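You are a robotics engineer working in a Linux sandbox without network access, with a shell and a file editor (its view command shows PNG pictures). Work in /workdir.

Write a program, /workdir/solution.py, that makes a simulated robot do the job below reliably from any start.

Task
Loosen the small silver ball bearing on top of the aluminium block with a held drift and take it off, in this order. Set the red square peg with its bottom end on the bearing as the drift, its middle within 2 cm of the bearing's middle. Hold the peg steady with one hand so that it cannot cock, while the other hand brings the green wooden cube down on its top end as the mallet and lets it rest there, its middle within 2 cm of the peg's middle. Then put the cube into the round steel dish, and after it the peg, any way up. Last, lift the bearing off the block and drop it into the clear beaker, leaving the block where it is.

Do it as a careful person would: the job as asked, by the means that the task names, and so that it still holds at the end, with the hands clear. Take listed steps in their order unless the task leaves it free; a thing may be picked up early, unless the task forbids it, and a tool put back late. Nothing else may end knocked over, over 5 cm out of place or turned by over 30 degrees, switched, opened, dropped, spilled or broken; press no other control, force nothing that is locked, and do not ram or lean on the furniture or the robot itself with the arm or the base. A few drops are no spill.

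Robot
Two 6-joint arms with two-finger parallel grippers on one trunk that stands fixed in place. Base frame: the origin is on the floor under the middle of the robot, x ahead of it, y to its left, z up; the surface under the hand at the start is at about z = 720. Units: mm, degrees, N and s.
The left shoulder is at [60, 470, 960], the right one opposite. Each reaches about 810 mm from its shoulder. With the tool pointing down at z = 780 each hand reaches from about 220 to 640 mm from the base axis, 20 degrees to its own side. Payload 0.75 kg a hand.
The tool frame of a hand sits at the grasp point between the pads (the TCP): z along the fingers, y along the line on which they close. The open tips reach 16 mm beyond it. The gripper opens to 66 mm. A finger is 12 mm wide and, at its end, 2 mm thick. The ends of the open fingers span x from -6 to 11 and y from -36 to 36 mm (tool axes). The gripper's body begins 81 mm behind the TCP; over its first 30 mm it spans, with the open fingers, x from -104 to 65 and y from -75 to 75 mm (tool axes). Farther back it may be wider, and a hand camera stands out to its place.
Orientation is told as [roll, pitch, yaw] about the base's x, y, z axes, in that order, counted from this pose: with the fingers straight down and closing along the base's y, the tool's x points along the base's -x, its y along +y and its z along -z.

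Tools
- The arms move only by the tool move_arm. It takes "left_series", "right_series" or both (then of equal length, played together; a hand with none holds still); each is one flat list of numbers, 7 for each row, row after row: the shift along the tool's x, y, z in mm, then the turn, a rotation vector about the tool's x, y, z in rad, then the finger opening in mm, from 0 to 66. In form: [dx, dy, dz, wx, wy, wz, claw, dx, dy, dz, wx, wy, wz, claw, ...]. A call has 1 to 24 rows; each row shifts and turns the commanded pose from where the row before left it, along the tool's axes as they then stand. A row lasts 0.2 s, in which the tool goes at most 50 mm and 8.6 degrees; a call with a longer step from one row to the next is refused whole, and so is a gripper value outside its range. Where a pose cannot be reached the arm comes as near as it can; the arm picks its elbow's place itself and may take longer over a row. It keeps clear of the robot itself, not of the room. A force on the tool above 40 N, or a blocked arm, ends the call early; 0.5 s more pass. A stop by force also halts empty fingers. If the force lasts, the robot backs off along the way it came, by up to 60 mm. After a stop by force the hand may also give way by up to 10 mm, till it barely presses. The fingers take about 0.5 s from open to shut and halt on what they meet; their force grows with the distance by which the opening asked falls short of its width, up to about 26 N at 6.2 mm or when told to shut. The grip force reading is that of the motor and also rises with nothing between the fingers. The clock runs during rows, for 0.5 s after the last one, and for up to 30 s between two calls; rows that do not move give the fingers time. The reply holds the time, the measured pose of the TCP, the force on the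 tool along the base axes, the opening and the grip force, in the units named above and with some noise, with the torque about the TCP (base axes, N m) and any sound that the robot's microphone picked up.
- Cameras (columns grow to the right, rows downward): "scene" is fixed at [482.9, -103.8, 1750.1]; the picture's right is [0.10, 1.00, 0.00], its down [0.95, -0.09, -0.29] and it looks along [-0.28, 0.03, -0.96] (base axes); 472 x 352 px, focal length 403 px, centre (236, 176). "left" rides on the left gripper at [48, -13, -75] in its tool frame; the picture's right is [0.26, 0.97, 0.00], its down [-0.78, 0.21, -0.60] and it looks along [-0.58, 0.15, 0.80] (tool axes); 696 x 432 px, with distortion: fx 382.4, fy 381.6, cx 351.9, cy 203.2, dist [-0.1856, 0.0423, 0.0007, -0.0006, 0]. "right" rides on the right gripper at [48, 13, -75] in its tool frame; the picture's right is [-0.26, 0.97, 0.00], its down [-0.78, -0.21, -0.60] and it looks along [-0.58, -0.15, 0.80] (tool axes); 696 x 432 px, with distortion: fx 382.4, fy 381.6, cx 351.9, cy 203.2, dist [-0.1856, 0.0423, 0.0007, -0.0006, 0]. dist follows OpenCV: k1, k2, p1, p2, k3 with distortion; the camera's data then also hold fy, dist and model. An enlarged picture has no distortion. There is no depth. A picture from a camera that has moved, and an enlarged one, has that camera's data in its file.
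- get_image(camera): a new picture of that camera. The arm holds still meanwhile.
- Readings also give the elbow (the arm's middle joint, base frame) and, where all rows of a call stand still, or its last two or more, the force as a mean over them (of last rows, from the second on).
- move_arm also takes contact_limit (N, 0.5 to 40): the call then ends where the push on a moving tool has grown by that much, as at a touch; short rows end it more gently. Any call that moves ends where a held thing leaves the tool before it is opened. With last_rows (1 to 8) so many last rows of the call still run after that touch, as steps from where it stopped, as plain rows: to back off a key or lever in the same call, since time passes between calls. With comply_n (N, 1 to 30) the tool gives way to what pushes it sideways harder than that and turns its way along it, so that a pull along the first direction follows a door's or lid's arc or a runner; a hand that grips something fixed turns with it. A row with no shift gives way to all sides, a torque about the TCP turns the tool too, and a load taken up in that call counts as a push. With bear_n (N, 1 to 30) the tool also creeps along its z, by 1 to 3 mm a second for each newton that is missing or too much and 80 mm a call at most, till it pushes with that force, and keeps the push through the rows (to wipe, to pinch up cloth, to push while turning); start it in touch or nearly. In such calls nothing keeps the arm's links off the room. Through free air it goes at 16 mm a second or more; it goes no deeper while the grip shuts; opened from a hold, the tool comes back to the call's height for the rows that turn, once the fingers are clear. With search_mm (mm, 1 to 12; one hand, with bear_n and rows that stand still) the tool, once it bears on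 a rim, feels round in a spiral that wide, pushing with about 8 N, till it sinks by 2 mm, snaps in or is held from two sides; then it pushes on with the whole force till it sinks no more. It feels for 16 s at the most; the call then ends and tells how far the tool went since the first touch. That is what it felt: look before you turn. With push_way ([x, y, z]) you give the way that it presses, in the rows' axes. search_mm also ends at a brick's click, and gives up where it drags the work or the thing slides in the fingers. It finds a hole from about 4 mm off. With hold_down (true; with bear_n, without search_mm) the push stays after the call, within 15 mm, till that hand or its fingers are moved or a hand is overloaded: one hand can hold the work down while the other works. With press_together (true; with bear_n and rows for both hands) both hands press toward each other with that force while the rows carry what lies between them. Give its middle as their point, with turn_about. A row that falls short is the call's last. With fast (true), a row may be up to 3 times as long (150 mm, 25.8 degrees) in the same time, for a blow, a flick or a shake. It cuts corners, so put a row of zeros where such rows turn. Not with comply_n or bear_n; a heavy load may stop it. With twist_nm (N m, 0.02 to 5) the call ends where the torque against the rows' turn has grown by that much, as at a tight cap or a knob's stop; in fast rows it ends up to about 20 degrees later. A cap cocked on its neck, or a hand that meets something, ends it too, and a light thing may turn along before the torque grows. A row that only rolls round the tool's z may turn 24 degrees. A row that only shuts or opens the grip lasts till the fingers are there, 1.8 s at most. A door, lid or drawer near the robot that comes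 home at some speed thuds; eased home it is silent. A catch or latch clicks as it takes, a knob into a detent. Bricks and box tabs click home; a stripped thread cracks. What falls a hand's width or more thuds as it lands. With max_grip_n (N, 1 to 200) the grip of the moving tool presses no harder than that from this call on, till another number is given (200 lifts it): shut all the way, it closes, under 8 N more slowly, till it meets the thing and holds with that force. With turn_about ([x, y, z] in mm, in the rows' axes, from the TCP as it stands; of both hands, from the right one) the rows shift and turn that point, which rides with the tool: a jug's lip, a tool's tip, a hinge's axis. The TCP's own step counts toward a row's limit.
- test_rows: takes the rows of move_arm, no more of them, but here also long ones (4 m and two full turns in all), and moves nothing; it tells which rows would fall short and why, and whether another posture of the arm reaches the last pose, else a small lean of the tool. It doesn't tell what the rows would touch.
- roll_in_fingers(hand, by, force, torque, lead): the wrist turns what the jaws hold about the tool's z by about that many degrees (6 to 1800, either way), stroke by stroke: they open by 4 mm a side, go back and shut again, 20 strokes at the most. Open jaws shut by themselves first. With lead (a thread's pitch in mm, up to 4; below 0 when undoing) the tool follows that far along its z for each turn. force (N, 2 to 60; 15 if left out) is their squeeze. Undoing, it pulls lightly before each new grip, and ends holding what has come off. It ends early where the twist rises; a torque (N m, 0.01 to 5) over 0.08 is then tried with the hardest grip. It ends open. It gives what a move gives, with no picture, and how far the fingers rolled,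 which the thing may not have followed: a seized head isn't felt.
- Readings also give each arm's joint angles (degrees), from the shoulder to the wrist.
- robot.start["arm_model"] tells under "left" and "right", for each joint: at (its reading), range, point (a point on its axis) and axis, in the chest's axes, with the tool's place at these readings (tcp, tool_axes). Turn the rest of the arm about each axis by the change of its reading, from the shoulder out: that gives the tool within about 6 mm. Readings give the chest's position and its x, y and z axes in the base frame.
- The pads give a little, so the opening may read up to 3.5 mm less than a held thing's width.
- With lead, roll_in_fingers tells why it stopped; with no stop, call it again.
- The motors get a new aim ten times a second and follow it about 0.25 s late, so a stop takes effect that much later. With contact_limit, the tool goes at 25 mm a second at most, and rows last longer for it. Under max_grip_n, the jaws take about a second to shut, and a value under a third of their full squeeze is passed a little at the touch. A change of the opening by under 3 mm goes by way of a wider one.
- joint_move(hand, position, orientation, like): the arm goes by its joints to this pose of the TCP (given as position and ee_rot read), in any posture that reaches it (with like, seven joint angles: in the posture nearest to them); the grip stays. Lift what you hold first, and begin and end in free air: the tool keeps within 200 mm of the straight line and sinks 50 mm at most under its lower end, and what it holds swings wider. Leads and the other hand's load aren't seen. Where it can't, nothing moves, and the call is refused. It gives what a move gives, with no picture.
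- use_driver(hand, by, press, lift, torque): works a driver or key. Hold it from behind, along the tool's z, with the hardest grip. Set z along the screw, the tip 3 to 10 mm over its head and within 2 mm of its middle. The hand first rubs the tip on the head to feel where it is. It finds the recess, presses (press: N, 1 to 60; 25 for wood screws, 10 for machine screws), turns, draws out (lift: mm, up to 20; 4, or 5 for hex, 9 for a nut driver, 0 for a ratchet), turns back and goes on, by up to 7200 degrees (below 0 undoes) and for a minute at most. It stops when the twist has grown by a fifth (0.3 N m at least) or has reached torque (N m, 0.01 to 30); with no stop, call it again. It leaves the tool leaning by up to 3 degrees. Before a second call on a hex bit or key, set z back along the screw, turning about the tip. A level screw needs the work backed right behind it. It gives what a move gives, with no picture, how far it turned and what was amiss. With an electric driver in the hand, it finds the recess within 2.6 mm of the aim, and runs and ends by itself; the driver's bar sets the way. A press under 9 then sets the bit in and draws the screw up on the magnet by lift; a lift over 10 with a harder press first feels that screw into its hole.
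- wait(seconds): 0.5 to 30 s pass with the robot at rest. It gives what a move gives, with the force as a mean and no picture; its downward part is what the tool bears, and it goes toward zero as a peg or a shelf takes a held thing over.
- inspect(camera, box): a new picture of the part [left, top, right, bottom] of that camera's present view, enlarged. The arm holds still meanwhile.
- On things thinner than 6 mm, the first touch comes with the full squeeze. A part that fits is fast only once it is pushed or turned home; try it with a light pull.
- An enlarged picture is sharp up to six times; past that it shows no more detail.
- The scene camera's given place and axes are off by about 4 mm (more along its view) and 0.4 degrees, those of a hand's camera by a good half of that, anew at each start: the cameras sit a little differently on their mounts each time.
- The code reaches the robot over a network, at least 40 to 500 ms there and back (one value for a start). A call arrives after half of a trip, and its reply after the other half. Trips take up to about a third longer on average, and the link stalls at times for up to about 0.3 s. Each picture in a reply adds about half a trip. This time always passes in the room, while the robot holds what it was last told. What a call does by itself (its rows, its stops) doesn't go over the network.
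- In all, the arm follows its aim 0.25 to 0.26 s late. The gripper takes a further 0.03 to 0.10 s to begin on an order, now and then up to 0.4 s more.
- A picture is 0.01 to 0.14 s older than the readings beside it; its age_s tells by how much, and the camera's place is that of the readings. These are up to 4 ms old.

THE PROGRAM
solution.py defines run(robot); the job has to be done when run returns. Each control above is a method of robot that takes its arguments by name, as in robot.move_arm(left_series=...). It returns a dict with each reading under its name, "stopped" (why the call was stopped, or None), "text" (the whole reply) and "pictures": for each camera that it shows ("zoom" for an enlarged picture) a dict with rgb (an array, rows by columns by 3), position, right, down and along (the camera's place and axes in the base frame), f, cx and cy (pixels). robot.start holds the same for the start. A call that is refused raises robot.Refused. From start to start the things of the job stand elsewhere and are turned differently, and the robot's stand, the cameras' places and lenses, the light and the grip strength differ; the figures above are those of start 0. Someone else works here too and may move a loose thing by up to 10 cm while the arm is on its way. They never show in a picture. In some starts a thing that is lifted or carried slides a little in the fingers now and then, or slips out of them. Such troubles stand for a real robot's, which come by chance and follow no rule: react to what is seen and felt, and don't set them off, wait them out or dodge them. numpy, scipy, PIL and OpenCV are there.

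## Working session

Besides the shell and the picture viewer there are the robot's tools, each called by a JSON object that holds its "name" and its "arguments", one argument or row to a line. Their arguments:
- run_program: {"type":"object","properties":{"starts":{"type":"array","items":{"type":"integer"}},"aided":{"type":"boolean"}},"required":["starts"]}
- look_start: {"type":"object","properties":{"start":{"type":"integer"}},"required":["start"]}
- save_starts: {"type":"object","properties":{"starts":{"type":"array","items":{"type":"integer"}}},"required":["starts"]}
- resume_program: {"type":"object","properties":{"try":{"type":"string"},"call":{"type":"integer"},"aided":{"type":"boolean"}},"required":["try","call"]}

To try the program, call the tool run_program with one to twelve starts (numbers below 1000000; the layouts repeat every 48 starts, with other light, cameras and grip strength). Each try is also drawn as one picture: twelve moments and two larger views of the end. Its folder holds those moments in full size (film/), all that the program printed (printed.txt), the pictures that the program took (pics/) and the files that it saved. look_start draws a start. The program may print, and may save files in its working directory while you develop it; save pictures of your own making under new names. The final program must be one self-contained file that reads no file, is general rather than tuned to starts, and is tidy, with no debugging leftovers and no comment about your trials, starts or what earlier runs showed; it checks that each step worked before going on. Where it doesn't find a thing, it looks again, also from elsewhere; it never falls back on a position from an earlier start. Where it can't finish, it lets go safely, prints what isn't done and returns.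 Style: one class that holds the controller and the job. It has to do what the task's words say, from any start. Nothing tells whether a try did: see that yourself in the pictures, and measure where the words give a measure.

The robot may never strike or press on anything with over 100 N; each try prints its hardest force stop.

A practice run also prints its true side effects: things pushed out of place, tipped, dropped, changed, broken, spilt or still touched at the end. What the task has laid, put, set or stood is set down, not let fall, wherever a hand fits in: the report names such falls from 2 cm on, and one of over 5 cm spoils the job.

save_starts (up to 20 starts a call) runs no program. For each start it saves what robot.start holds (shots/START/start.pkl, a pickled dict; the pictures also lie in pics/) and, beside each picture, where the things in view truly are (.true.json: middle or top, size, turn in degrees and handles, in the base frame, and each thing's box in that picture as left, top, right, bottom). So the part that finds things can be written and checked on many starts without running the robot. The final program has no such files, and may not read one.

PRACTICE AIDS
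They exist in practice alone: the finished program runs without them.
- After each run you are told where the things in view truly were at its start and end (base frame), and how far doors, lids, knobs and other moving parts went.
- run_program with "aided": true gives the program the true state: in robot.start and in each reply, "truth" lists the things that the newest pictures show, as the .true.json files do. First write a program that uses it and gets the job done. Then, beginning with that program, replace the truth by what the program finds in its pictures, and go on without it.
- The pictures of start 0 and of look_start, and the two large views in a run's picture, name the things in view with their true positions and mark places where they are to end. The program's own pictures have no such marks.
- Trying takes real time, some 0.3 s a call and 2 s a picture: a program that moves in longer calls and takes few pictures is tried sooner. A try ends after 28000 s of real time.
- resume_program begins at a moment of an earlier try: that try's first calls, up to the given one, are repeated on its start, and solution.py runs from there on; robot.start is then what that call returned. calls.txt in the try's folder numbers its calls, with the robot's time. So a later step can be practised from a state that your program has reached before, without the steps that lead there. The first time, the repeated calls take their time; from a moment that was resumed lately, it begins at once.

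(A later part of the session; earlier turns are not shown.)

View /workdir/dev/m1.png

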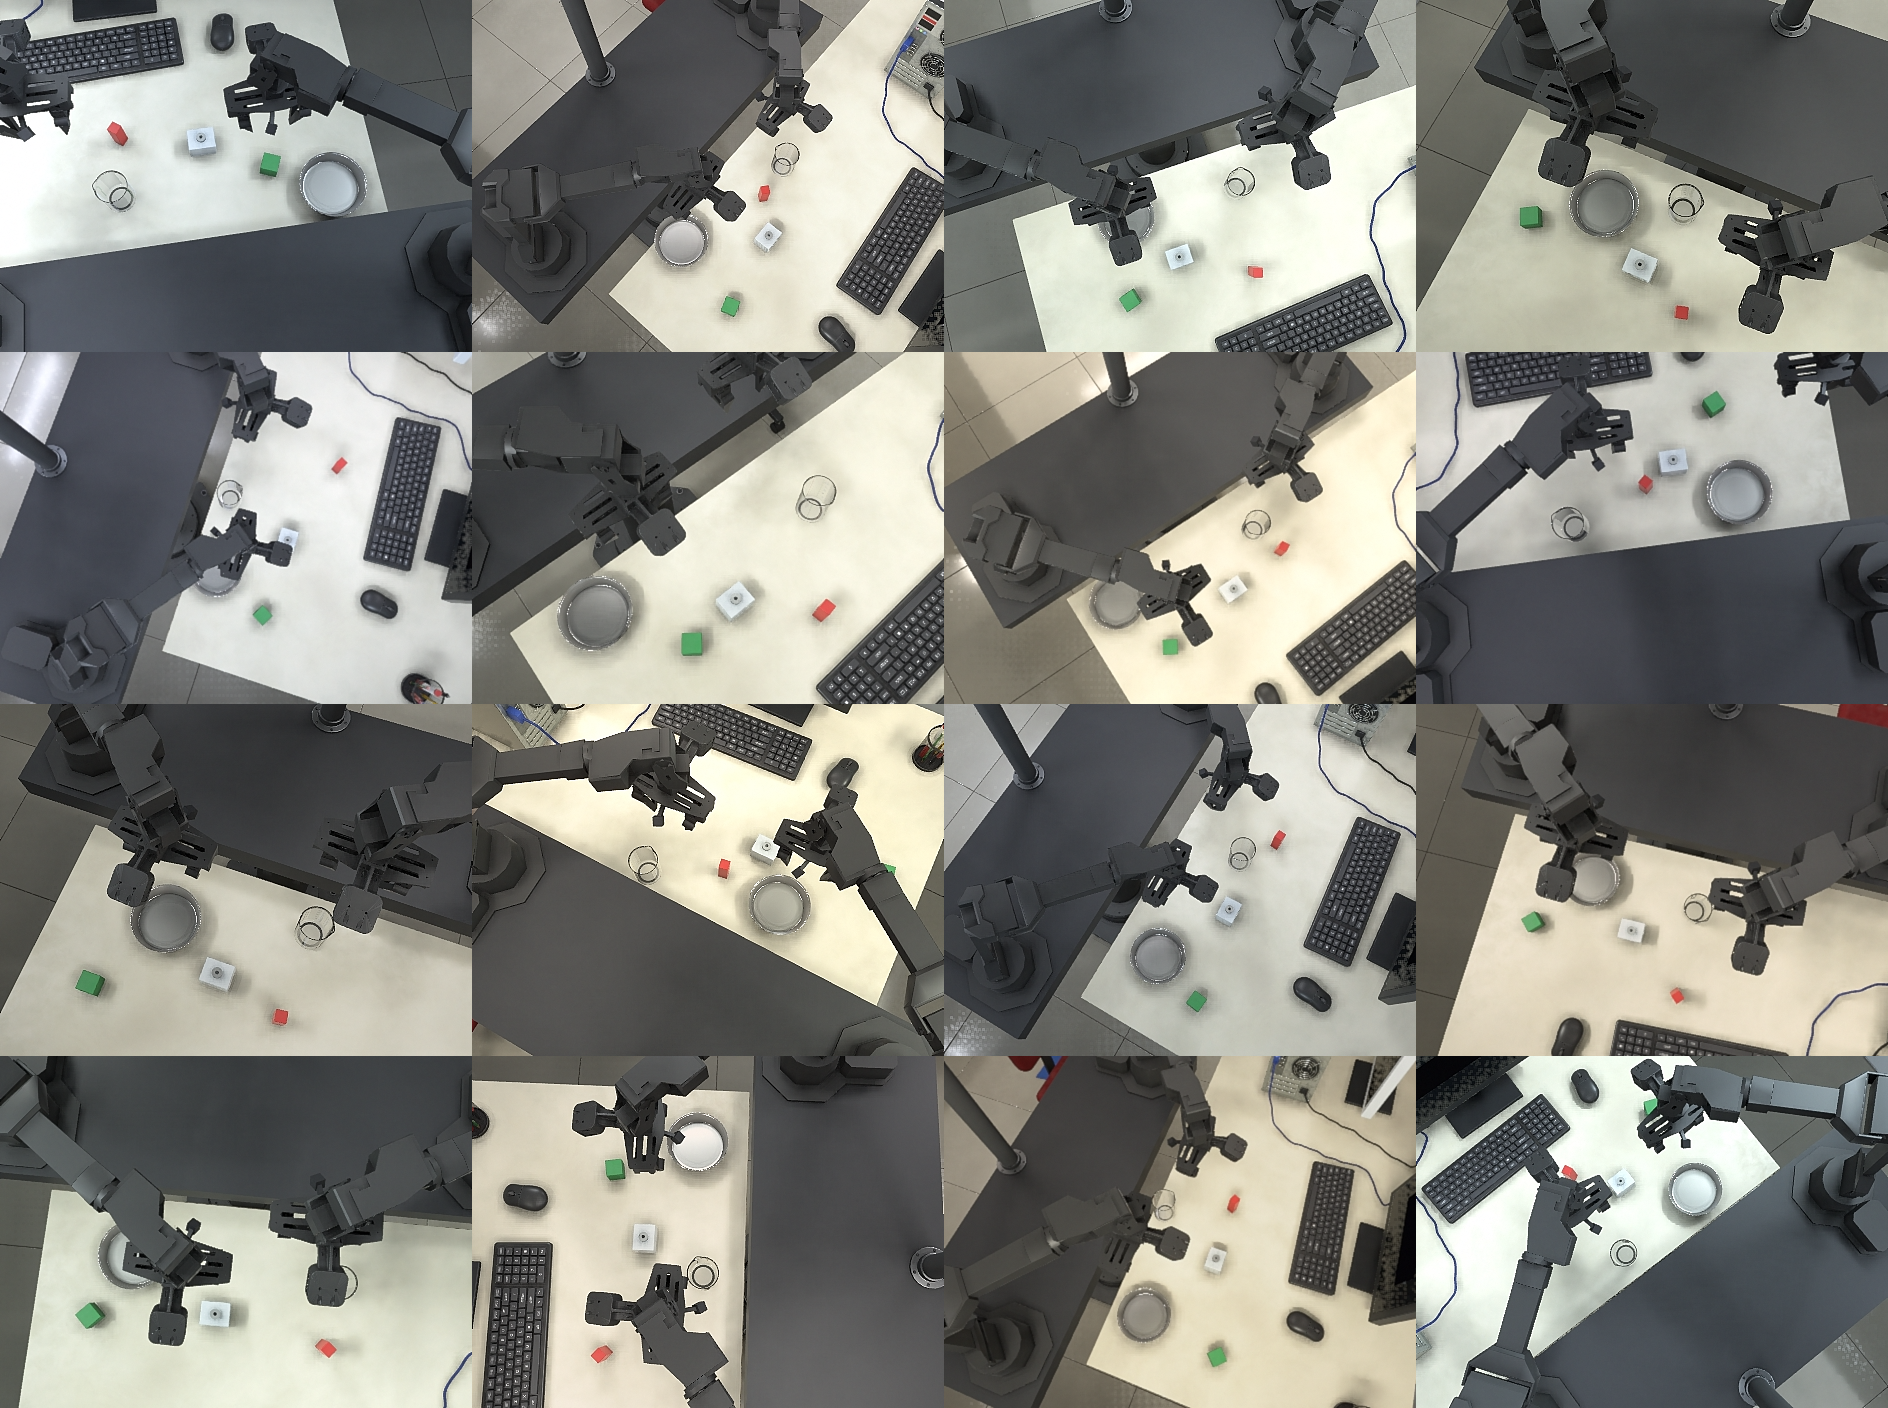

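```bash
cd /workdir; python3 -c "
import pickle,numpy as np
np.set_printoptions(precision=2,suppress=True,linewidth=200)
for s in range(0,60,2):
    d=pickle.load(open(f'shots/{s}/start.pkl','rb')); P=d['pictures']
    print(s,d['left_position'],d['left_ee_rot'],d['right_position'],d['right_ee_rot'],d['chest position'],P['scene']['position'],P['scene']['along'],P['scene']['f'],P['scene']['rgb'].shape,P['scene'].get('dist'),P['left']['f'],P['left']['rgb'].shape)
"
python3 -c "
from PIL import Image
W=Image.new('RGB',(696*3,432*4))
for i,s in enumerate([1,3,7,23,33,41]):
    for j,c in enumerate(['left','right']):
        k=i*2+j
        W.paste(Image.open(f'shots/{s}/pics/000_{c}.png'),(696*(k%3),432*(k//3)))
W.save('dev/m.png')
"
```

```text
0 [267.2, 112.7, 1073.7] [0.7, 0.4, -0.1] [322.6, -145.6, 1025.2] [-0.4, 0.4, 0.1] [-0.0, 0.1, 959.9] [ 482.9 -103.8 1750.1] [-0.28  0.03 -0.96] 402.6 (352, 472, 3) None 382.4 (432, 696, 3)
2 [328.4, 133.5, 1050.7] [0.7, 0.4, -0.1] [319.7, -151.7, 1044.8] [-0.5, 0.4, 0.2] [-0.2, 0.0, 960.0] [ 493.3 -271.1 1680.6] [-0.31  0.24 -0.92] 335.6 (352, 472, 3) None 382.4 (432, 696, 3)
4 [327.7, 135.6, 1054.2] [0.5, 0.3, 0.0] [263.3, -121.1, 1079.0] [-0.6, 0.4, 0.1] [0.0, 0.0, 960.1] [ 381.2  281.2 1742.8] [-0.2  -0.34 -0.92] 460.6 (352, 472, 3) None 382.4 (432, 696, 3)
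6 [313.4, 165.9, 1070.9] [0.5, 0.3, 0.0] [273.5, -96.4, 1071.2] [-0.6, 0.4, 0.0] [-0.0, 0.0, 960.2] [ 558.2 -126.3 1708. ] [-0.3   0.22 -0.93] 347.8 (352, 472, 3) None 382.4 (432, 696, 3)
8 [329.2, 130.4, 1000.2] [0.6, 0.5, -0.1] [309.1, -173.7, 1059.4] [-0.5, 0.4, 0.0] [0.0, -0.1, 959.9] [ 493.3 -181.1 1689.5] [-0.27  0.17 -0.95] 375.1 (352, 472, 3) None 382.4 (432, 696, 3)
10 [278.0, 83.7, 1079.8] [0.7, 0.4, 0.0] [323.9, -142.9, 1001.2] [-0.5, 0.4, 0.0] [0.1, -0.1, 959.9] [ 456.8  102.4 1753.2] [-0.23 -0.13 -0.96] 476.9 (352, 472, 3) None 382.4 (432, 696, 3)
12 [333.6, 117.7, 1000.9] [0.5, 0.5, 0.0] [372.4, -190.6, 1001.8] [-0.3, 0.4, 0.0] [-0.1, 0.1, 960.1] [ -36.2  -66.1 1670.9] [ 0.36  0.07 -0.93] 483.6 (352, 472, 3) None 382.4 (432, 696, 3)
14 [314.8, 162.8, 1041.8] [0.6, 0.4, -0.1] [339.9, -97.3, 1000.3] [-0.6, 0.3, 0.1] [0.1, -0.1, 959.8] [ 529.6  104.8 1746.8] [-0.33 -0.09 -0.94] 483.6 (352, 472, 3) None 382.4 (432, 696, 3)
16 [344.4, 238.2, 1064.2] [0.4, 0.4, -0.1] [331.8, -123.8, 1000.9] [-0.5, 0.3, 0.0] [0.0, 0.0, 959.9] [  10.4  -10.7 1716.8] [ 0.3  -0.05 -0.95] 448.5 (352, 472, 3) None 382.4 (432, 696, 3)
18 [309.6, 172.5, 1092.0] [0.5, 0.4, 0.0] [330.1, -128.1, 1000.8] [-0.5, 0.3, 0.1] [0.2, -0.1, 960.0] [ 440.3  -38.6 1743.6] [-0.17  0.06 -0.98] 375.8 (352, 472, 3) None 382.4 (432, 696, 3)
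20 [301.9, 186.2, 1103.0] [0.5, 0.3, -0.1] [344.5, -81.6, 999.4] [-0.7, 0.5, 0.0] [-0.3, -0.2, 960.0] [ 383.5 -184.9 2106.5] [-0.04  0.12 -0.99] 483.6 (352, 472, 3) None 382.4 (432, 696, 3)
22 [265.6, 117.6, 1087.1] [0.7, 0.3, -0.1] [366.6, -201.6, 1039.2] [-0.5, 0.5, 0.1] [-0.1, -0.0, 960.1] [ 455.  -244.5 2089.5] [-0.19  0.13 -0.97] 483.6 (352, 472, 3) None 382.4 (432, 696, 3)
24 [264.1, 121.5, 1097.6] [0.6, 0.3, -0.1] [319.8, -152.8, 1051.6] [-0.5, 0.4, 0.1] [0.1, 0.2, 959.9] [ 547.9   41.9 1734.1] [-0.32 -0.11 -0.94] 477.2 (352, 472, 3) None 382.4 (432, 696, 3)
26 [331.0, 125.3, 1000.7] [0.5, 0.4, 0.0] [328.8, -131.0, 1001.5] [-0.4, 0.3, 0.0] [-0.1, -0.1, 960.0] [ 516.7 -404.7 2060.6] [-0.15  0.26 -0.95] 483.6 (352, 472, 3) None 382.4 (432, 696, 3)
28 [272.4, 101.4, 1063.5] [0.6, 0.3, -0.1] [339.5, -99.1, 1025.1] [-0.7, 0.5, -0.1] [0.1, -0.1, 959.9] [ 382.4  -11.4 1787.9] [-0.14 -0.01 -0.99] 479.3 (352, 472, 3) None 382.4 (432, 696, 3)
30 [340.9, 95.6, 1000.0] [0.6, 0.5, -0.1] [303.0, -183.5, 1088.1] [-0.5, 0.4, 0.0] [0.2, 0.2, 960.1] [ 476.6 -357.1 1746.1] [-0.13  0.33 -0.93] 348.4 (352, 472, 3) None 382.4 (432, 696, 3)
32 [344.7, 237.5, 1029.0] [0.4, 0.4, 0.0] [285.2, -53.3, 1054.9] [-0.7, 0.4, 0.1] [-0.0, -0.2, 960.1] [ 512.1  -82.7 1688.5] [-0.28  0.12 -0.95] 368.3 (352, 472, 3) None 382.4 (432, 696, 3)
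34 [367.9, 199.3, 1022.6] [0.5, 0.5, -0.1] [329.2, -130.1, 1052.6] [-0.5, 0.4, 0.1] [-0.0, -0.0, 960.1] [ 627.7  139.3 1721.9] [-0.28 -0.22 -0.93] 396.7 (352, 472, 3) None 382.4 (432, 696, 3)
36 [279.4, 78.1, 1056.5] [0.6, 0.4, -0.1] [372.6, -190.6, 1000.7] [-0.5, 0.5, 0.1] [0.1, -0.1, 959.9] [ 454.8 -169.4 1759.8] [-0.26  0.1  -0.96] 366.1 (352, 472, 3) None 382.4 (432, 696, 3)
38 [329.5, 131.1, 1001.0] [0.6, 0.3, 0.0] [264.4, -119.2, 1077.4] [-0.6, 0.4, 0.0] [-0.1, -0.1, 960.0] [ 571.5 -248.1 1716.7] [-0.34  0.18 -0.92] 360.9 (352, 472, 3) None 382.4 (432, 696, 3)
40 [431.9, 270.8, 1021.9] [0.4, 0.6, -0.1] [276.0, -89.0, 1074.9] [-0.5, 0.4, 0.0] [0.1, -0.1, 960.0] [ 326.4  158.  1797. ] [-0.06 -0.14 -0.99] 433.7 (352, 472, 3) None 382.4 (432, 696, 3)
42 [273.5, 97.2, 1077.9] [0.6, 0.3, -0.1] [341.5, -94.1, 1041.4] [-0.6, 0.3, -0.1] [-0.2, -0.2, 960.1] [ 405.6  182.5 1743. ] [-0.22 -0.18 -0.96] 466.8 (352, 472, 3) None 382.4 (432, 696, 3)
44 [263.6, 122.5, 1097.7] [0.6, 0.3, 0.0] [268.6, -110.6, 1067.5] [-0.5, 0.3, 0.0] [0.1, -0.0, 960.0] [ 387.3    6.1 1736.4] [-0.13 -0.08 -0.99] 361.1 (352, 472, 3) None 382.4 (432, 696, 3)
46 [326.7, 136.9, 1055.6] [0.5, 0.4, -0.1] [265.1, -117.8, 1092.7] [-0.5, 0.3, 0.0] [0.0, 0.1, 960.1] [ 452.8 -338.3 1773.8] [-0.19  0.29 -0.94] 305.2 (352, 472, 3) None 382.4 (432, 696, 3)
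48 [339.9, 99.9, 1048.0] [0.7, 0.5, -0.1] [305.3, -179.8, 1081.9] [-0.6, 0.3, 0.0] [0.1, -0.0, 959.7] [ 481.8 -106.5 1750.5] [-0.28  0.03 -0.96] 401.6 (352, 472, 3) None 382.4 (432, 696, 3)
50 [332.3, 123.1, 999.8] [0.6, 0.4, 0.0] [314.9, -162.1, 1057.7] [-0.4, 0.4, 0.1] [-0.1, 0.0, 960.1] [ 508.4 -197.7 2054.7] [-0.24  0.11 -0.97] 483.6 (352, 472, 3) None 382.4 (432, 696, 3)
52 [325.5, 140.8, 1052.8] [0.5, 0.3, 0.0] [376.9, -180.4, 1000.9] [-0.5, 0.6, 0.0] [-0.1, 0.1, 960.0] [  -6.9   11.9 1770.9] [ 0.31 -0.   -0.95] 483.6 (352, 472, 3) None 382.4 (432, 696, 3)
54 [335.0, 115.4, 1001.0] [0.4, 0.4, 0.0] [370.1, -194.7, 1036.1] [-0.5, 0.6, 0.1] [-0.0, 0.0, 959.9] [ 532.6  -33.2 1729. ] [-0.32  0.1  -0.94] 397.9 (352, 472, 3) None 382.4 (432, 696, 3)
56 [337.3, 106.6, 1022.3] [0.7, 0.5, -0.1] [316.8, -159.0, 1056.4] [-0.4, 0.3, 0.1] [-0.1, 0.0, 960.0] [ 705.8  -90.1 1993.2] [-0.36  0.03 -0.93] 483.6 (352, 472, 3) None 382.4 (432, 696, 3)
58 [335.5, 113.4, 1022.4] [0.6, 0.4, -0.1] [356.0, -219.6, 1027.1] [-0.4, 0.4, 0.0] [-0.0, -0.1, 960.2] [ 269.8 -205.5 1776.1] [-0.02  0.21 -0.98] 386.2 (352, 472, 3) None 382.4 (432, 696, 3)
```

View /workdir/dev/m.png

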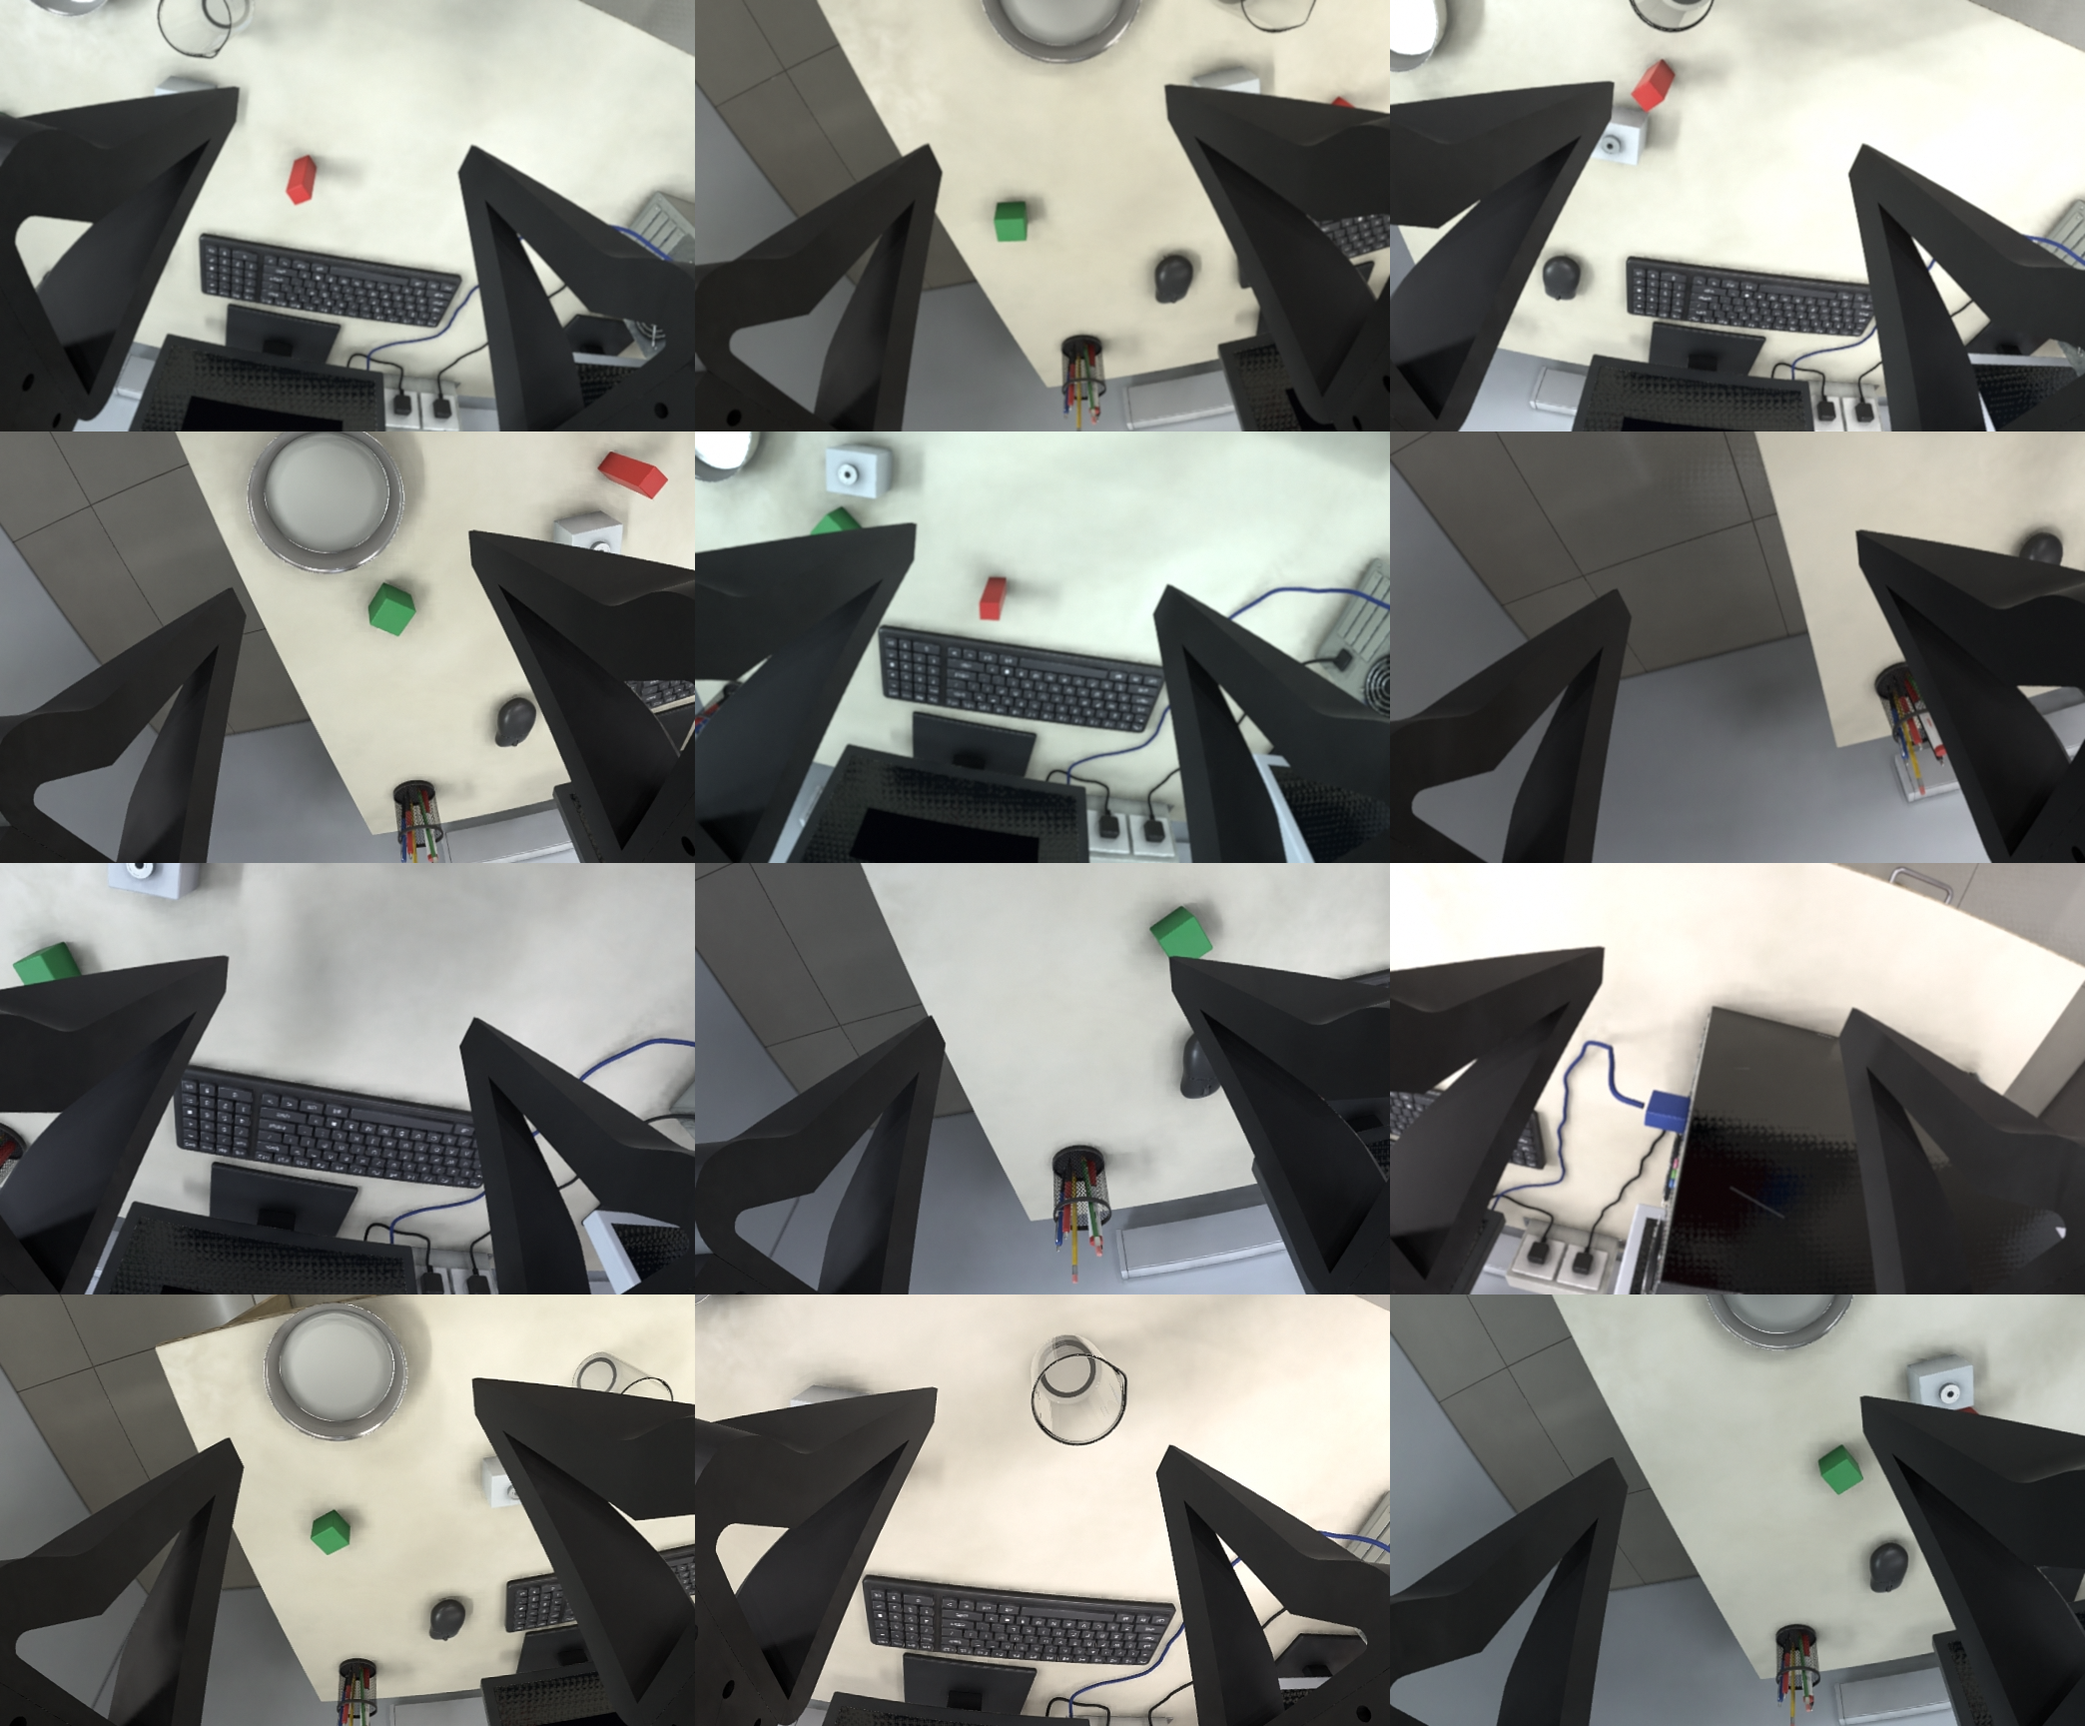

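```bash
cd /workdir; python3 -c "
import pickle,numpy as np
for s in range(0,60):
    d=pickle.load(open(f'shots/{s}/start.pkl','rb')); P=d['pictures']
    if abs(d['left_position'][1])>260 or abs(d['right_position'][1])>260 or abs(d['left_ee_rot'][2])>3: print(s,d['left_position'],d['left_ee_rot'],d['right_position'],d['right_ee_rot'],d['left_joint angles'],d['right_joint angles'])
"
cat > solution.py <<'E'
import time, numpy as np, pickle
def show(tag, r):
    print('==',tag, 'pics', list(r.get('pictures',{})), 'stopped', r['stopped']); print(r['text'])
def run(robot):
    print([m for m in dir(robot) if not m.startswith('_')])
    print(robot.start.keys())
    t=time.time()
    r=robot.move_arm(left_series=[0,0,0,0,0,0,66]); show('still',r); print(time.time()-t, r.keys())
    r=robot.move_arm(left_series=[0,0,0,0,0,0,66]); print(r['left_position'],r['time_s'])
    r=robot.move_arm(left_series=[0,40,0,0,0,0,66]*4); print(r['left_position'],r['left_ee_rot'],r['time_s'])
    r=robot.wait(seconds=1); show('wait',r)
    r=robot.move_arm(left_series=[0,-40,0,0,0,0,66]*4); print(r['left_position'],r['left_ee_rot'],r['time_s'])
    r=robot.test_rows(left_series=[-600,0,0,0,0,0,66]); show('test',r); print(r.keys())
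    r=robot.test_rows(left_series=[0,-250,0,0,0,0,66]); show('test',r)
    t=time.time()
    r=robot.inspect(camera='scene',box=[200,240,280,300]); show('inspect',r); print(time.time()-t, {k:(v if k!='rgb' else v.shape) for k,v in r['pictures']['zoom'].items()})
    r=robot.inspect(camera='scene',box=[290,80,430,220]); print({k:(v if k!='rgb' else v.shape) for k,v in r['pictures']['zoom'].items()})
    r=robot.inspect(camera='right',box=[390,60,510,170]); print({k:(v if k!='rgb' else v.shape) for k,v in r['pictures']['zoom'].items()})
    t=time.time()
    r=robot.get_image(camera='scene'); show('get',r); print(time.time()-t)
    print(r.get('truth'))
E
```

```text
3 [290.3, 10.8, 1064.0] [0.8, 0.4, 0.0] [308.4, -342.4, 1044.8] [-0.3, 0.2, 0.1] [63.4, 40.0, 0.0, 28.1, 0.0, 112.8, 63.3] [27.3, -14.7, 0.0, 108.7, -0.1, 86.4, 27.2]
7 [312.0, 168.2, 1107.9] [0.5, 0.3, -0.1] [395.3, -470.4, 1036.5] [0.0, 0.5, 0.2] [50.2, 8.1, 0.0, 70.5, -0.1, 102.0, 50.0] [-0.1, -4.0, 0.0, 99.2, 0.0, 85.4, -0.3]
23 [349.5, 57.6, 999.7] [0.7, 0.4, -0.1] [404.6, -329.3, 1022.5] [-0.2, 0.5, 0.1] [55.0, 31.3, 0.0, 56.1, 0.0, 93.4, 54.8] [22.2, 3.1, 0.0, 93.4, 0.0, 84.0, 22.0]
33 [306.1, 739.2, 1067.0] [-1.5, 1.5, 0.1] [271.7, -101.6, 1070.6] [-0.7, 0.3, 0.1] [-47.5, 2.4, 0.0, 85.8, -0.1, 93.9, -47.5] [60.2, 13.8, 0.0, 69.8, 0.0, 97.2, 60.0]
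40 [431.9, 270.8, 1021.9] [0.4, 0.6, -0.1] [276.0, -89.0, 1074.9] [-0.5, 0.4, 0.0] [28.2, 12.9, 0.0, 80.5, -0.1, 87.4, 28.1] [60.4, 16.8, 0.0, 64.7, 0.1, 99.2, 60.3]
41 [347.8, 64.5, 999.7] [0.7, 0.5, -0.1] [320.4, -269.9, 1092.9] [-0.3, 0.4, 0.0] [54.6, 29.7, 0.0, 58.8, 0.1, 92.4, 54.5] [37.6, -5.3, 0.0, 89.9, 0.0, 95.9, 37.5]
49 [322.9, 722.1, 1047.3] [-1.6, 1.6, 0.0] [331.3, -124.8, 1001.4] [-0.4, 0.4, 0.0] [-43.8, 2.4, 0.0, 89.6, 0.0, 90.2, -43.8] [51.8, 16.6, 0.0, 79.1, 0.1, 84.9, 51.8]
51 [350.9, 45.9, 999.2] [0.7, 0.5, -0.1] [382.5, -413.4, 1084.4] [-0.2, 0.4, 0.1] [55.5, 34.3, 0.0, 50.9, 0.0, 95.6, 55.4] [10.0, -5.7, 0.0, 91.9, -0.1, 94.2, 9.9]
55 [321.8, 147.6, 1061.2] [0.5, 0.3, -0.1] [395.4, -470.8, 1036.6] [0.0, 0.6, 0.1] [50.9, 11.5, 0.0, 74.9, -0.1, 94.3, 50.8] [-0.1, -3.9, 0.0, 99.1, 0.0, 85.4, -0.2]
59 [335.1, 703.2, 1000.1] [-0.1, 0.4, 0.1] [303.4, -182.2, 1087.7] [-0.4, 0.4, 0.1] [-40.2, 1.6, 0.0, 99.6, -0.2, 79.2, -40.1] [49.8, 4.1, 0.0, 79.7, 0.1, 96.8, 49.6]
```

{"name": "run_program", "arguments": {
  "starts": [0],
  "aided": true
}}

```text
start 0: the program ran to its end; ended at 6 s after 11 calls; force stops 0; side effects: none; picture: runs/004_start0/film.png
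truly, at the start (base frame, mm): square peg middle [329.0, 151.0, 757.0], turned -165.0 degrees; ball bearing middle [420.0, -100.0, 769.0], turned -90.0 degrees; wooden cube middle [492.0, -194.0, 740.0], turned -63.0 degrees; steel parts dish middle [346.0, -297.0, 741.0], turned -156.0 degrees; lab beaker middle [265.0, -49.0, 767.0], turned -141.0 degrees; aluminium block middle [420.0, -100.0, 743.0], turned -90.0 degrees
truly, at the end (base frame, mm): square peg middle [329.0, 151.0, 757.0], turned -165.0 degrees; ball bearing middle [420.0, -100.0, 769.0], turned -90.0 degrees; wooden cube middle [492.0, -194.0, 740.0], turned -63.0 degrees; steel parts dish middle [346.0, -297.0, 741.0], turned -156.0 degrees; lab beaker middle [265.0, -49.0, 767.0], turned -141.0 degrees; aluminium block middle [420.0, -100.0, 743.0], turned -90.0 degrees
 65.9
right_grasp_force: 0.0
right_joint angles: [50.9, 11.9, 0.0, 81.3, 0.2, 87.5, 50.8]
right_elbow: [135.5, -377.7, 1240.3]
chest position: [-0.0, 0.1, 959.9]
chest axes: [[1.0, 0.0, 0.0], [0.0, 1.0, 0.0], [0.0, 0.0, 1.0]]
[266.4, 116.6, 1076.6] [0.4, 0.4, -0.1] 5.8
== test pics [] stopped None
left hand would fall short: row 1 (row 1: the arm is stretched; short by 435.0 mm and 0.0 degrees; no clear posture reaches the last pose from here)
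dict_keys(['stopped', 'text', 'left hand would fall short', 'truth', 'pictures'])
== test pics [] stopped None
left hand would fall short: row 1 (row 1: the arm is stretched; short by 137.0 mm and 0.0 degrees; no clear posture reaches the last pose from here)
== inspect pics ['zoom'] stopped None
5.87 times; it has an f, cx and cy of its own
0.8465268611907959 {'position': array([ 482.9, -103.8, 1750.1]), 'right': array([0.0966, 0.9953, 0.    ]), 'down': array([ 0.9539, -0.0926, -0.2854]), 'along': array([-0.2841,  0.0276, -0.9584]), 'f': 2361.8, 'cx': 212.5, 'cy': -375.5, 'age_s': 0.095, 'rgb': (352, 472, 3)}
{'position': array([ 482.9, -103.8, 1750.1]), 'right': array([0.0966, 0.9953, 0.    ]), 'down': array([ 0.9539, -0.0926, -0.2854]), 'along': array([-0.2841,  0.0276, -0.9584]), 'f': 1012.2, 'cx': -75.8, 'cy': 241.4, 'age_s': 0.042, 'rgb': (352, 472, 3)}
{'position': array([ 275.6, -131.9, 1100.3]), 'right': array([ 0.255 ,  0.9669, -0.0087]), 'down': array([ 0.7808, -0.2006,  0.5917]), 'along': array([ 0.5703, -0.1577, -0.8062]), 'f': 1387.5, 'cx': -27.3, 'cy': 555.2, 'age_s': 0.033, 'rgb': (434, 696, 3)}
== get pics ['scene'] stopped None
taken
0.6695332527160645
[{'name': 'square peg', 'centre': [329.0, 151.0, 757.0], 'size': [24.0, 24.0, 75.0], 'yaw': -165.0, 'tilt': 0, 'foot_top_z': [720.0, 795.0]}, {'name': 'ball bearing', 'centre': [420.0, -100.0, 769.0], 'size': [22.0, 22.0, 7.0], 'yaw': -90.0, 'tilt': 0, 'foot_top_z': [766.0, 773.0]}, {'name': 'wooden cube', 'centre': [492.0, -194.0, 740.0], 'size': [40.0, 40.0, 40.0], 'yaw': -63.0, 'tilt': 0, 'foot_top_z': [720.0, 760.0]}, {'name': 'steel parts dish', 'centre': [346.0, -297.0, 741.0], 'size': [150.0, 146.0, 42.0], 'yaw': -156.0, 'tilt': 0, 'foot_top_z': [720.0, 762.0]}, {'name': 'lab beaker', 'centre': [265.0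, -49.0, 767.0], 'size': [75.0, 71.0, 95.0], 'yaw': -141.0, 'tilt': 0, 'foot_top_z': [720.0, 815.0]}, {'name': 'aluminium block', 'centre': [420.0, -100.0, 743.0], 'size': [62.0, 50.0, 46.0], 'yaw': -90.0, 'tilt': 0, 'foot_top_z': [720.0, 766.0]}]
```

```bash
cd /workdir; ls -R runs/004_start0; cat runs/004_start0/calls.txt; head -80 runs/004_start0/printed.txt | cut -c1-400
```

```text
runs/004_start0:
calls.txt
film
film.png
pics
printed.txt
solution.py

runs/004_start0/film:
00_0s.png
01_0s.png
02_6s.png
03_6s.png
04_6s.png
05_6s.png
06_6s.png
07_6s.png
08_6s.png
09_6s.png
10_6s.png
11_6s.png

runs/004_start0/pics:
000_left.json
000_left.png
000_right.json
000_right.png
000_scene.json
000_scene.png
009_zoom.json
009_zoom.png
010_zoom.json
010_zoom.png
011_zoom.json
011_zoom.png
012_scene.json
012_scene.png
1 0.8 s move_arm
2 1.5 s move_arm
3 2.9 s move_arm
4 4.4 s wait
5 5.8 s move_arm
6 5.8 s test_rows
7 5.9 s test_rows
8 5.9 s inspect
9 6.0 s inspect
10 6.1 s inspect
11 6.2 s get_image
['Refused', 'start']
dict_keys(['stopped', 'text', 'time_s', 'left_position', 'left_ee_rot', 'left_ft_force', 'left_torque', 'left_gripper_width', 'left_grasp_force', 'left_joint angles', 'left_elbow', 'right_position', 'right_ee_rot', 'right_ft_force', 'right_torque', 'right_gripper_width', 'right_grasp_force', 'right_joint angles', 'right_elbow', 'chest position', 'chest axes', 'truth', 'pictures', 'arm_model'])
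== still pics [] stopped None
time_s: 0.8
left_position: [267.0, 112.6, 1073.8]
left_ee_rot: [0.6, 0.4, -0.1]
left_ft_force: [-2.0, 2.3, -2.7]
left_mean force: [-3.8, 4.98, -4.21]
left_torque: [-0.13, -0.2, 0.1]
left_gripper_width: 66.1
left_grasp_force: 0.1
left_joint angles: [59.9, 11.3, 0.0, 72.7, 0.1, 96.8, 59.7]
left_elbow: [118.0, 367.6, 1242.3]
right_position: [322.5, -145.5, 1025.2]
right_ee_rot: [-0.4, 0.5, 0.1]
right_ft_force: [1.1, 0.0, -0.3]
right_mean force: [-0.02, 0.32, -0.03]
right_torque: [-0.02, -0.11, -0.03]
right_gripper_width: 65.9
right_grasp_force: 0.0
right_joint angles: [51.0, 11.9, 0.0, 81.2, 0.1, 87.5, 50.8]
right_elbow: [135.5, -377.7, 1240.3]
left joints allow a turn about the tool's z of: [230.0, -110.0]
chest position: [-0.0, 0.1, 959.9]
chest axes: [[1.0, 0.0, 0.0], [0.0, 1.0, 0.0], [0.0, 0.0, 1.0]]
1.2139904499053955 dict_keys(['stopped', 'text', 'time_s', 'left_position', 'left_ee_rot', 'left_ft_force', 'left_mean force', 'left_torque', 'left_gripper_width', 'left_grasp_force', 'left_joint angles', 'left_elbow', 'right_position', 'right_ee_rot', 'right_ft_force', 'right_mean force', 'right_torque', 'right_gripper_width', 'right_grasp_force', 'right_joint angles', 'right_elbow', "left joints
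[267.0, 112.7, 1073.8] 1.5
[268.5, 268.1, 1074.0] [0.8, 1.0, -0.1] 2.9
== wait pics [] stopped None
time_s: 4.4
left_position: [267.9, 270.1, 1073.8]
left_ee_rot: [0.8, 1.0, 0.0]
left_ft_force: [8.9, -10.0, 6.3]
left_mean force: [9.6, -10.66, 7.12]
left_torque: [0.22, 0.06, 0.02]
left_gripper_width: 66.1
left_grasp_force: 0.1
left_joint angles: [43.8, -12.5, 0.0, 101.0, 0.2, 92.8, 43.7]
left_elbow: [54.4, 472.9, 1265.2]
right_position: [322.5, -145.5, 1025.2]
right_ee_rot: [-0.4, 0.5, 0.1]
right_ft_force: [0.6, 1.0, 0.6]
right_mean force: [-0.2, 0.56, -0.11]
right_torque: [-0.01, -0.09, 0.02]
right_gripper_width: 65.9
right_grasp_force: 0.0
right_joint angles: [50.9, 11.9, 0.0, 81.3, 0.2, 87.5, 50.8]
right_elbow: [135.5, -377.7, 1240.3]
chest position: [-0.0, 0.1, 959.9]
chest axes: [[1.0, 0.0, 0.0], [0.0, 1.0, 0.0], [0.0, 0.0, 1.0]]
[266.4, 116.6, 1076.6] [0.4, 0.4, -0.1] 5.8
== test pics [] stopped None
left hand would fall short: row 1 (row 1: the arm is stretched; short by 435.0 mm and 0.0 degrees; no clear posture reaches the last pose from here)
dict_keys(['stopped', 'text', 'left hand would fall short', 'truth', 'pictures'])
== test pics [] stopped None
left hand would fall short: row 1 (row 1: the arm is stretched; short by 137.0 mm and 0.0 degrees; no clear posture reaches the last pose from here)
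== inspect pics ['zoom'] stopped None
5.87 times; it has an f, cx and cy of its own
0.8465268611907959 {'position': array([ 482.9, -103.8, 1750.1]), 'right': array([0.0966, 0.9953, 0.    ]), 'down': array([ 0.9539, -0.0926, -0.2854]), 'along': array([-0.2841,  0.0276, -0.9584]), 'f': 2361.8, 'cx': 212.5, 'cy': -375.5, 'age_s': 0.095, 'rgb': (352, 472, 3)}
{'position': array([ 482.9, -103.8, 1750.1]), 'right': array([0.0966, 0.9953, 0.    ]), 'down': array([ 0.9539, -0.0926, -0.2854]), 'along': array([-0.2841,  0.0276, -0.9584]), 'f': 1012.2, 'cx': -75.8, 'cy': 241.4, 'age_s': 0.042, 'rgb': (352, 472, 3)}
{'position': array([ 275.6, -131.9, 1100.3]), 'right': array([ 0.255 ,  0.9669, -0.0087]), 'down': array([ 0.7808, -0.2006,  0.5917]), 'along': array([ 0.5703, -0.1577, -0.8062]), 'f': 1387.5, 'cx': -27.3, 'cy': 555.2, 'age_s': 0.033, 'rgb': (434, 696, 3)}
== get pics ['scene'] stopped None
taken
0.6695332527160645
[{'name': 'square peg', 'centre': [329.0, 151.0, 757.0], 'size': [24.0, 24.0, 75.0], 'yaw': -165.0, 'tilt': 0, 'foot_top_z': [720.0, 795.0]}, {'name': 'ball bearing', 'centre': [420.0, -100.0, 769.0], 'size': [22.0, 22.0, 7.0], 'yaw': -90.0, 'tilt': 0, 'foot_top_z': [766.0, 773.0]}, {'name': 'wooden cube', 'centre': [492.0, -194.0, 740.0], 'size': [40.0, 40.0, 40.0], 'yaw': -63.0, 'tilt': 0, 'foot
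```

View /workdir/runs/004_start0/film.png

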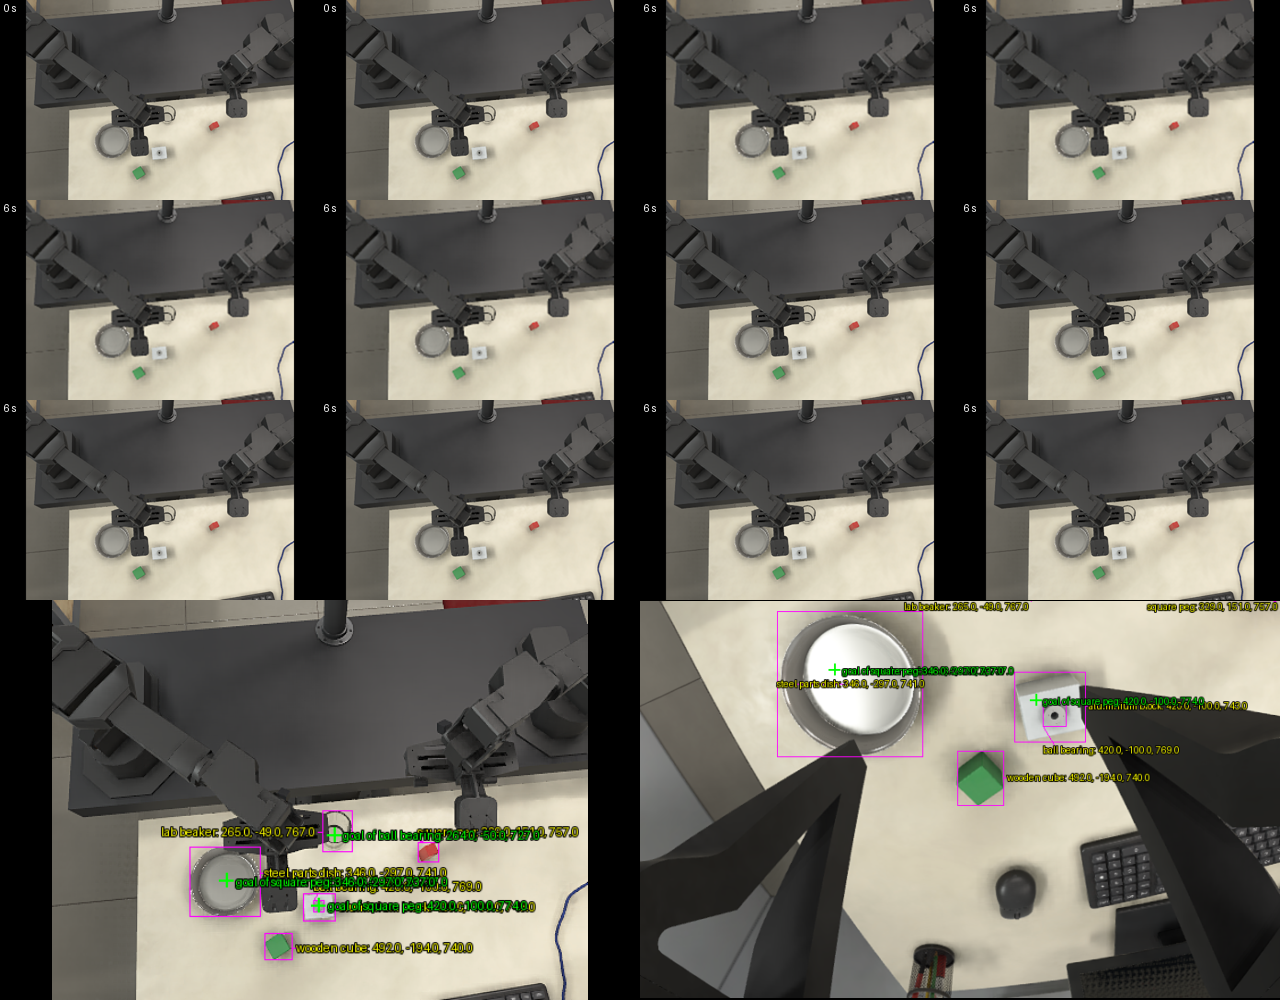

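```bash
cd /workdir; python3 -c "
from PIL import Image
W=Image.new('RGB',(472*2+696,434))
x=0
for n in ['009','010','011']:
    im=Image.open(f'runs/004_start0/pics/{n}_zoom.png'); W.paste(im,(x,0)); x+=im.width
W.save('dev/m.png')
"
```

```text
(no output)
```

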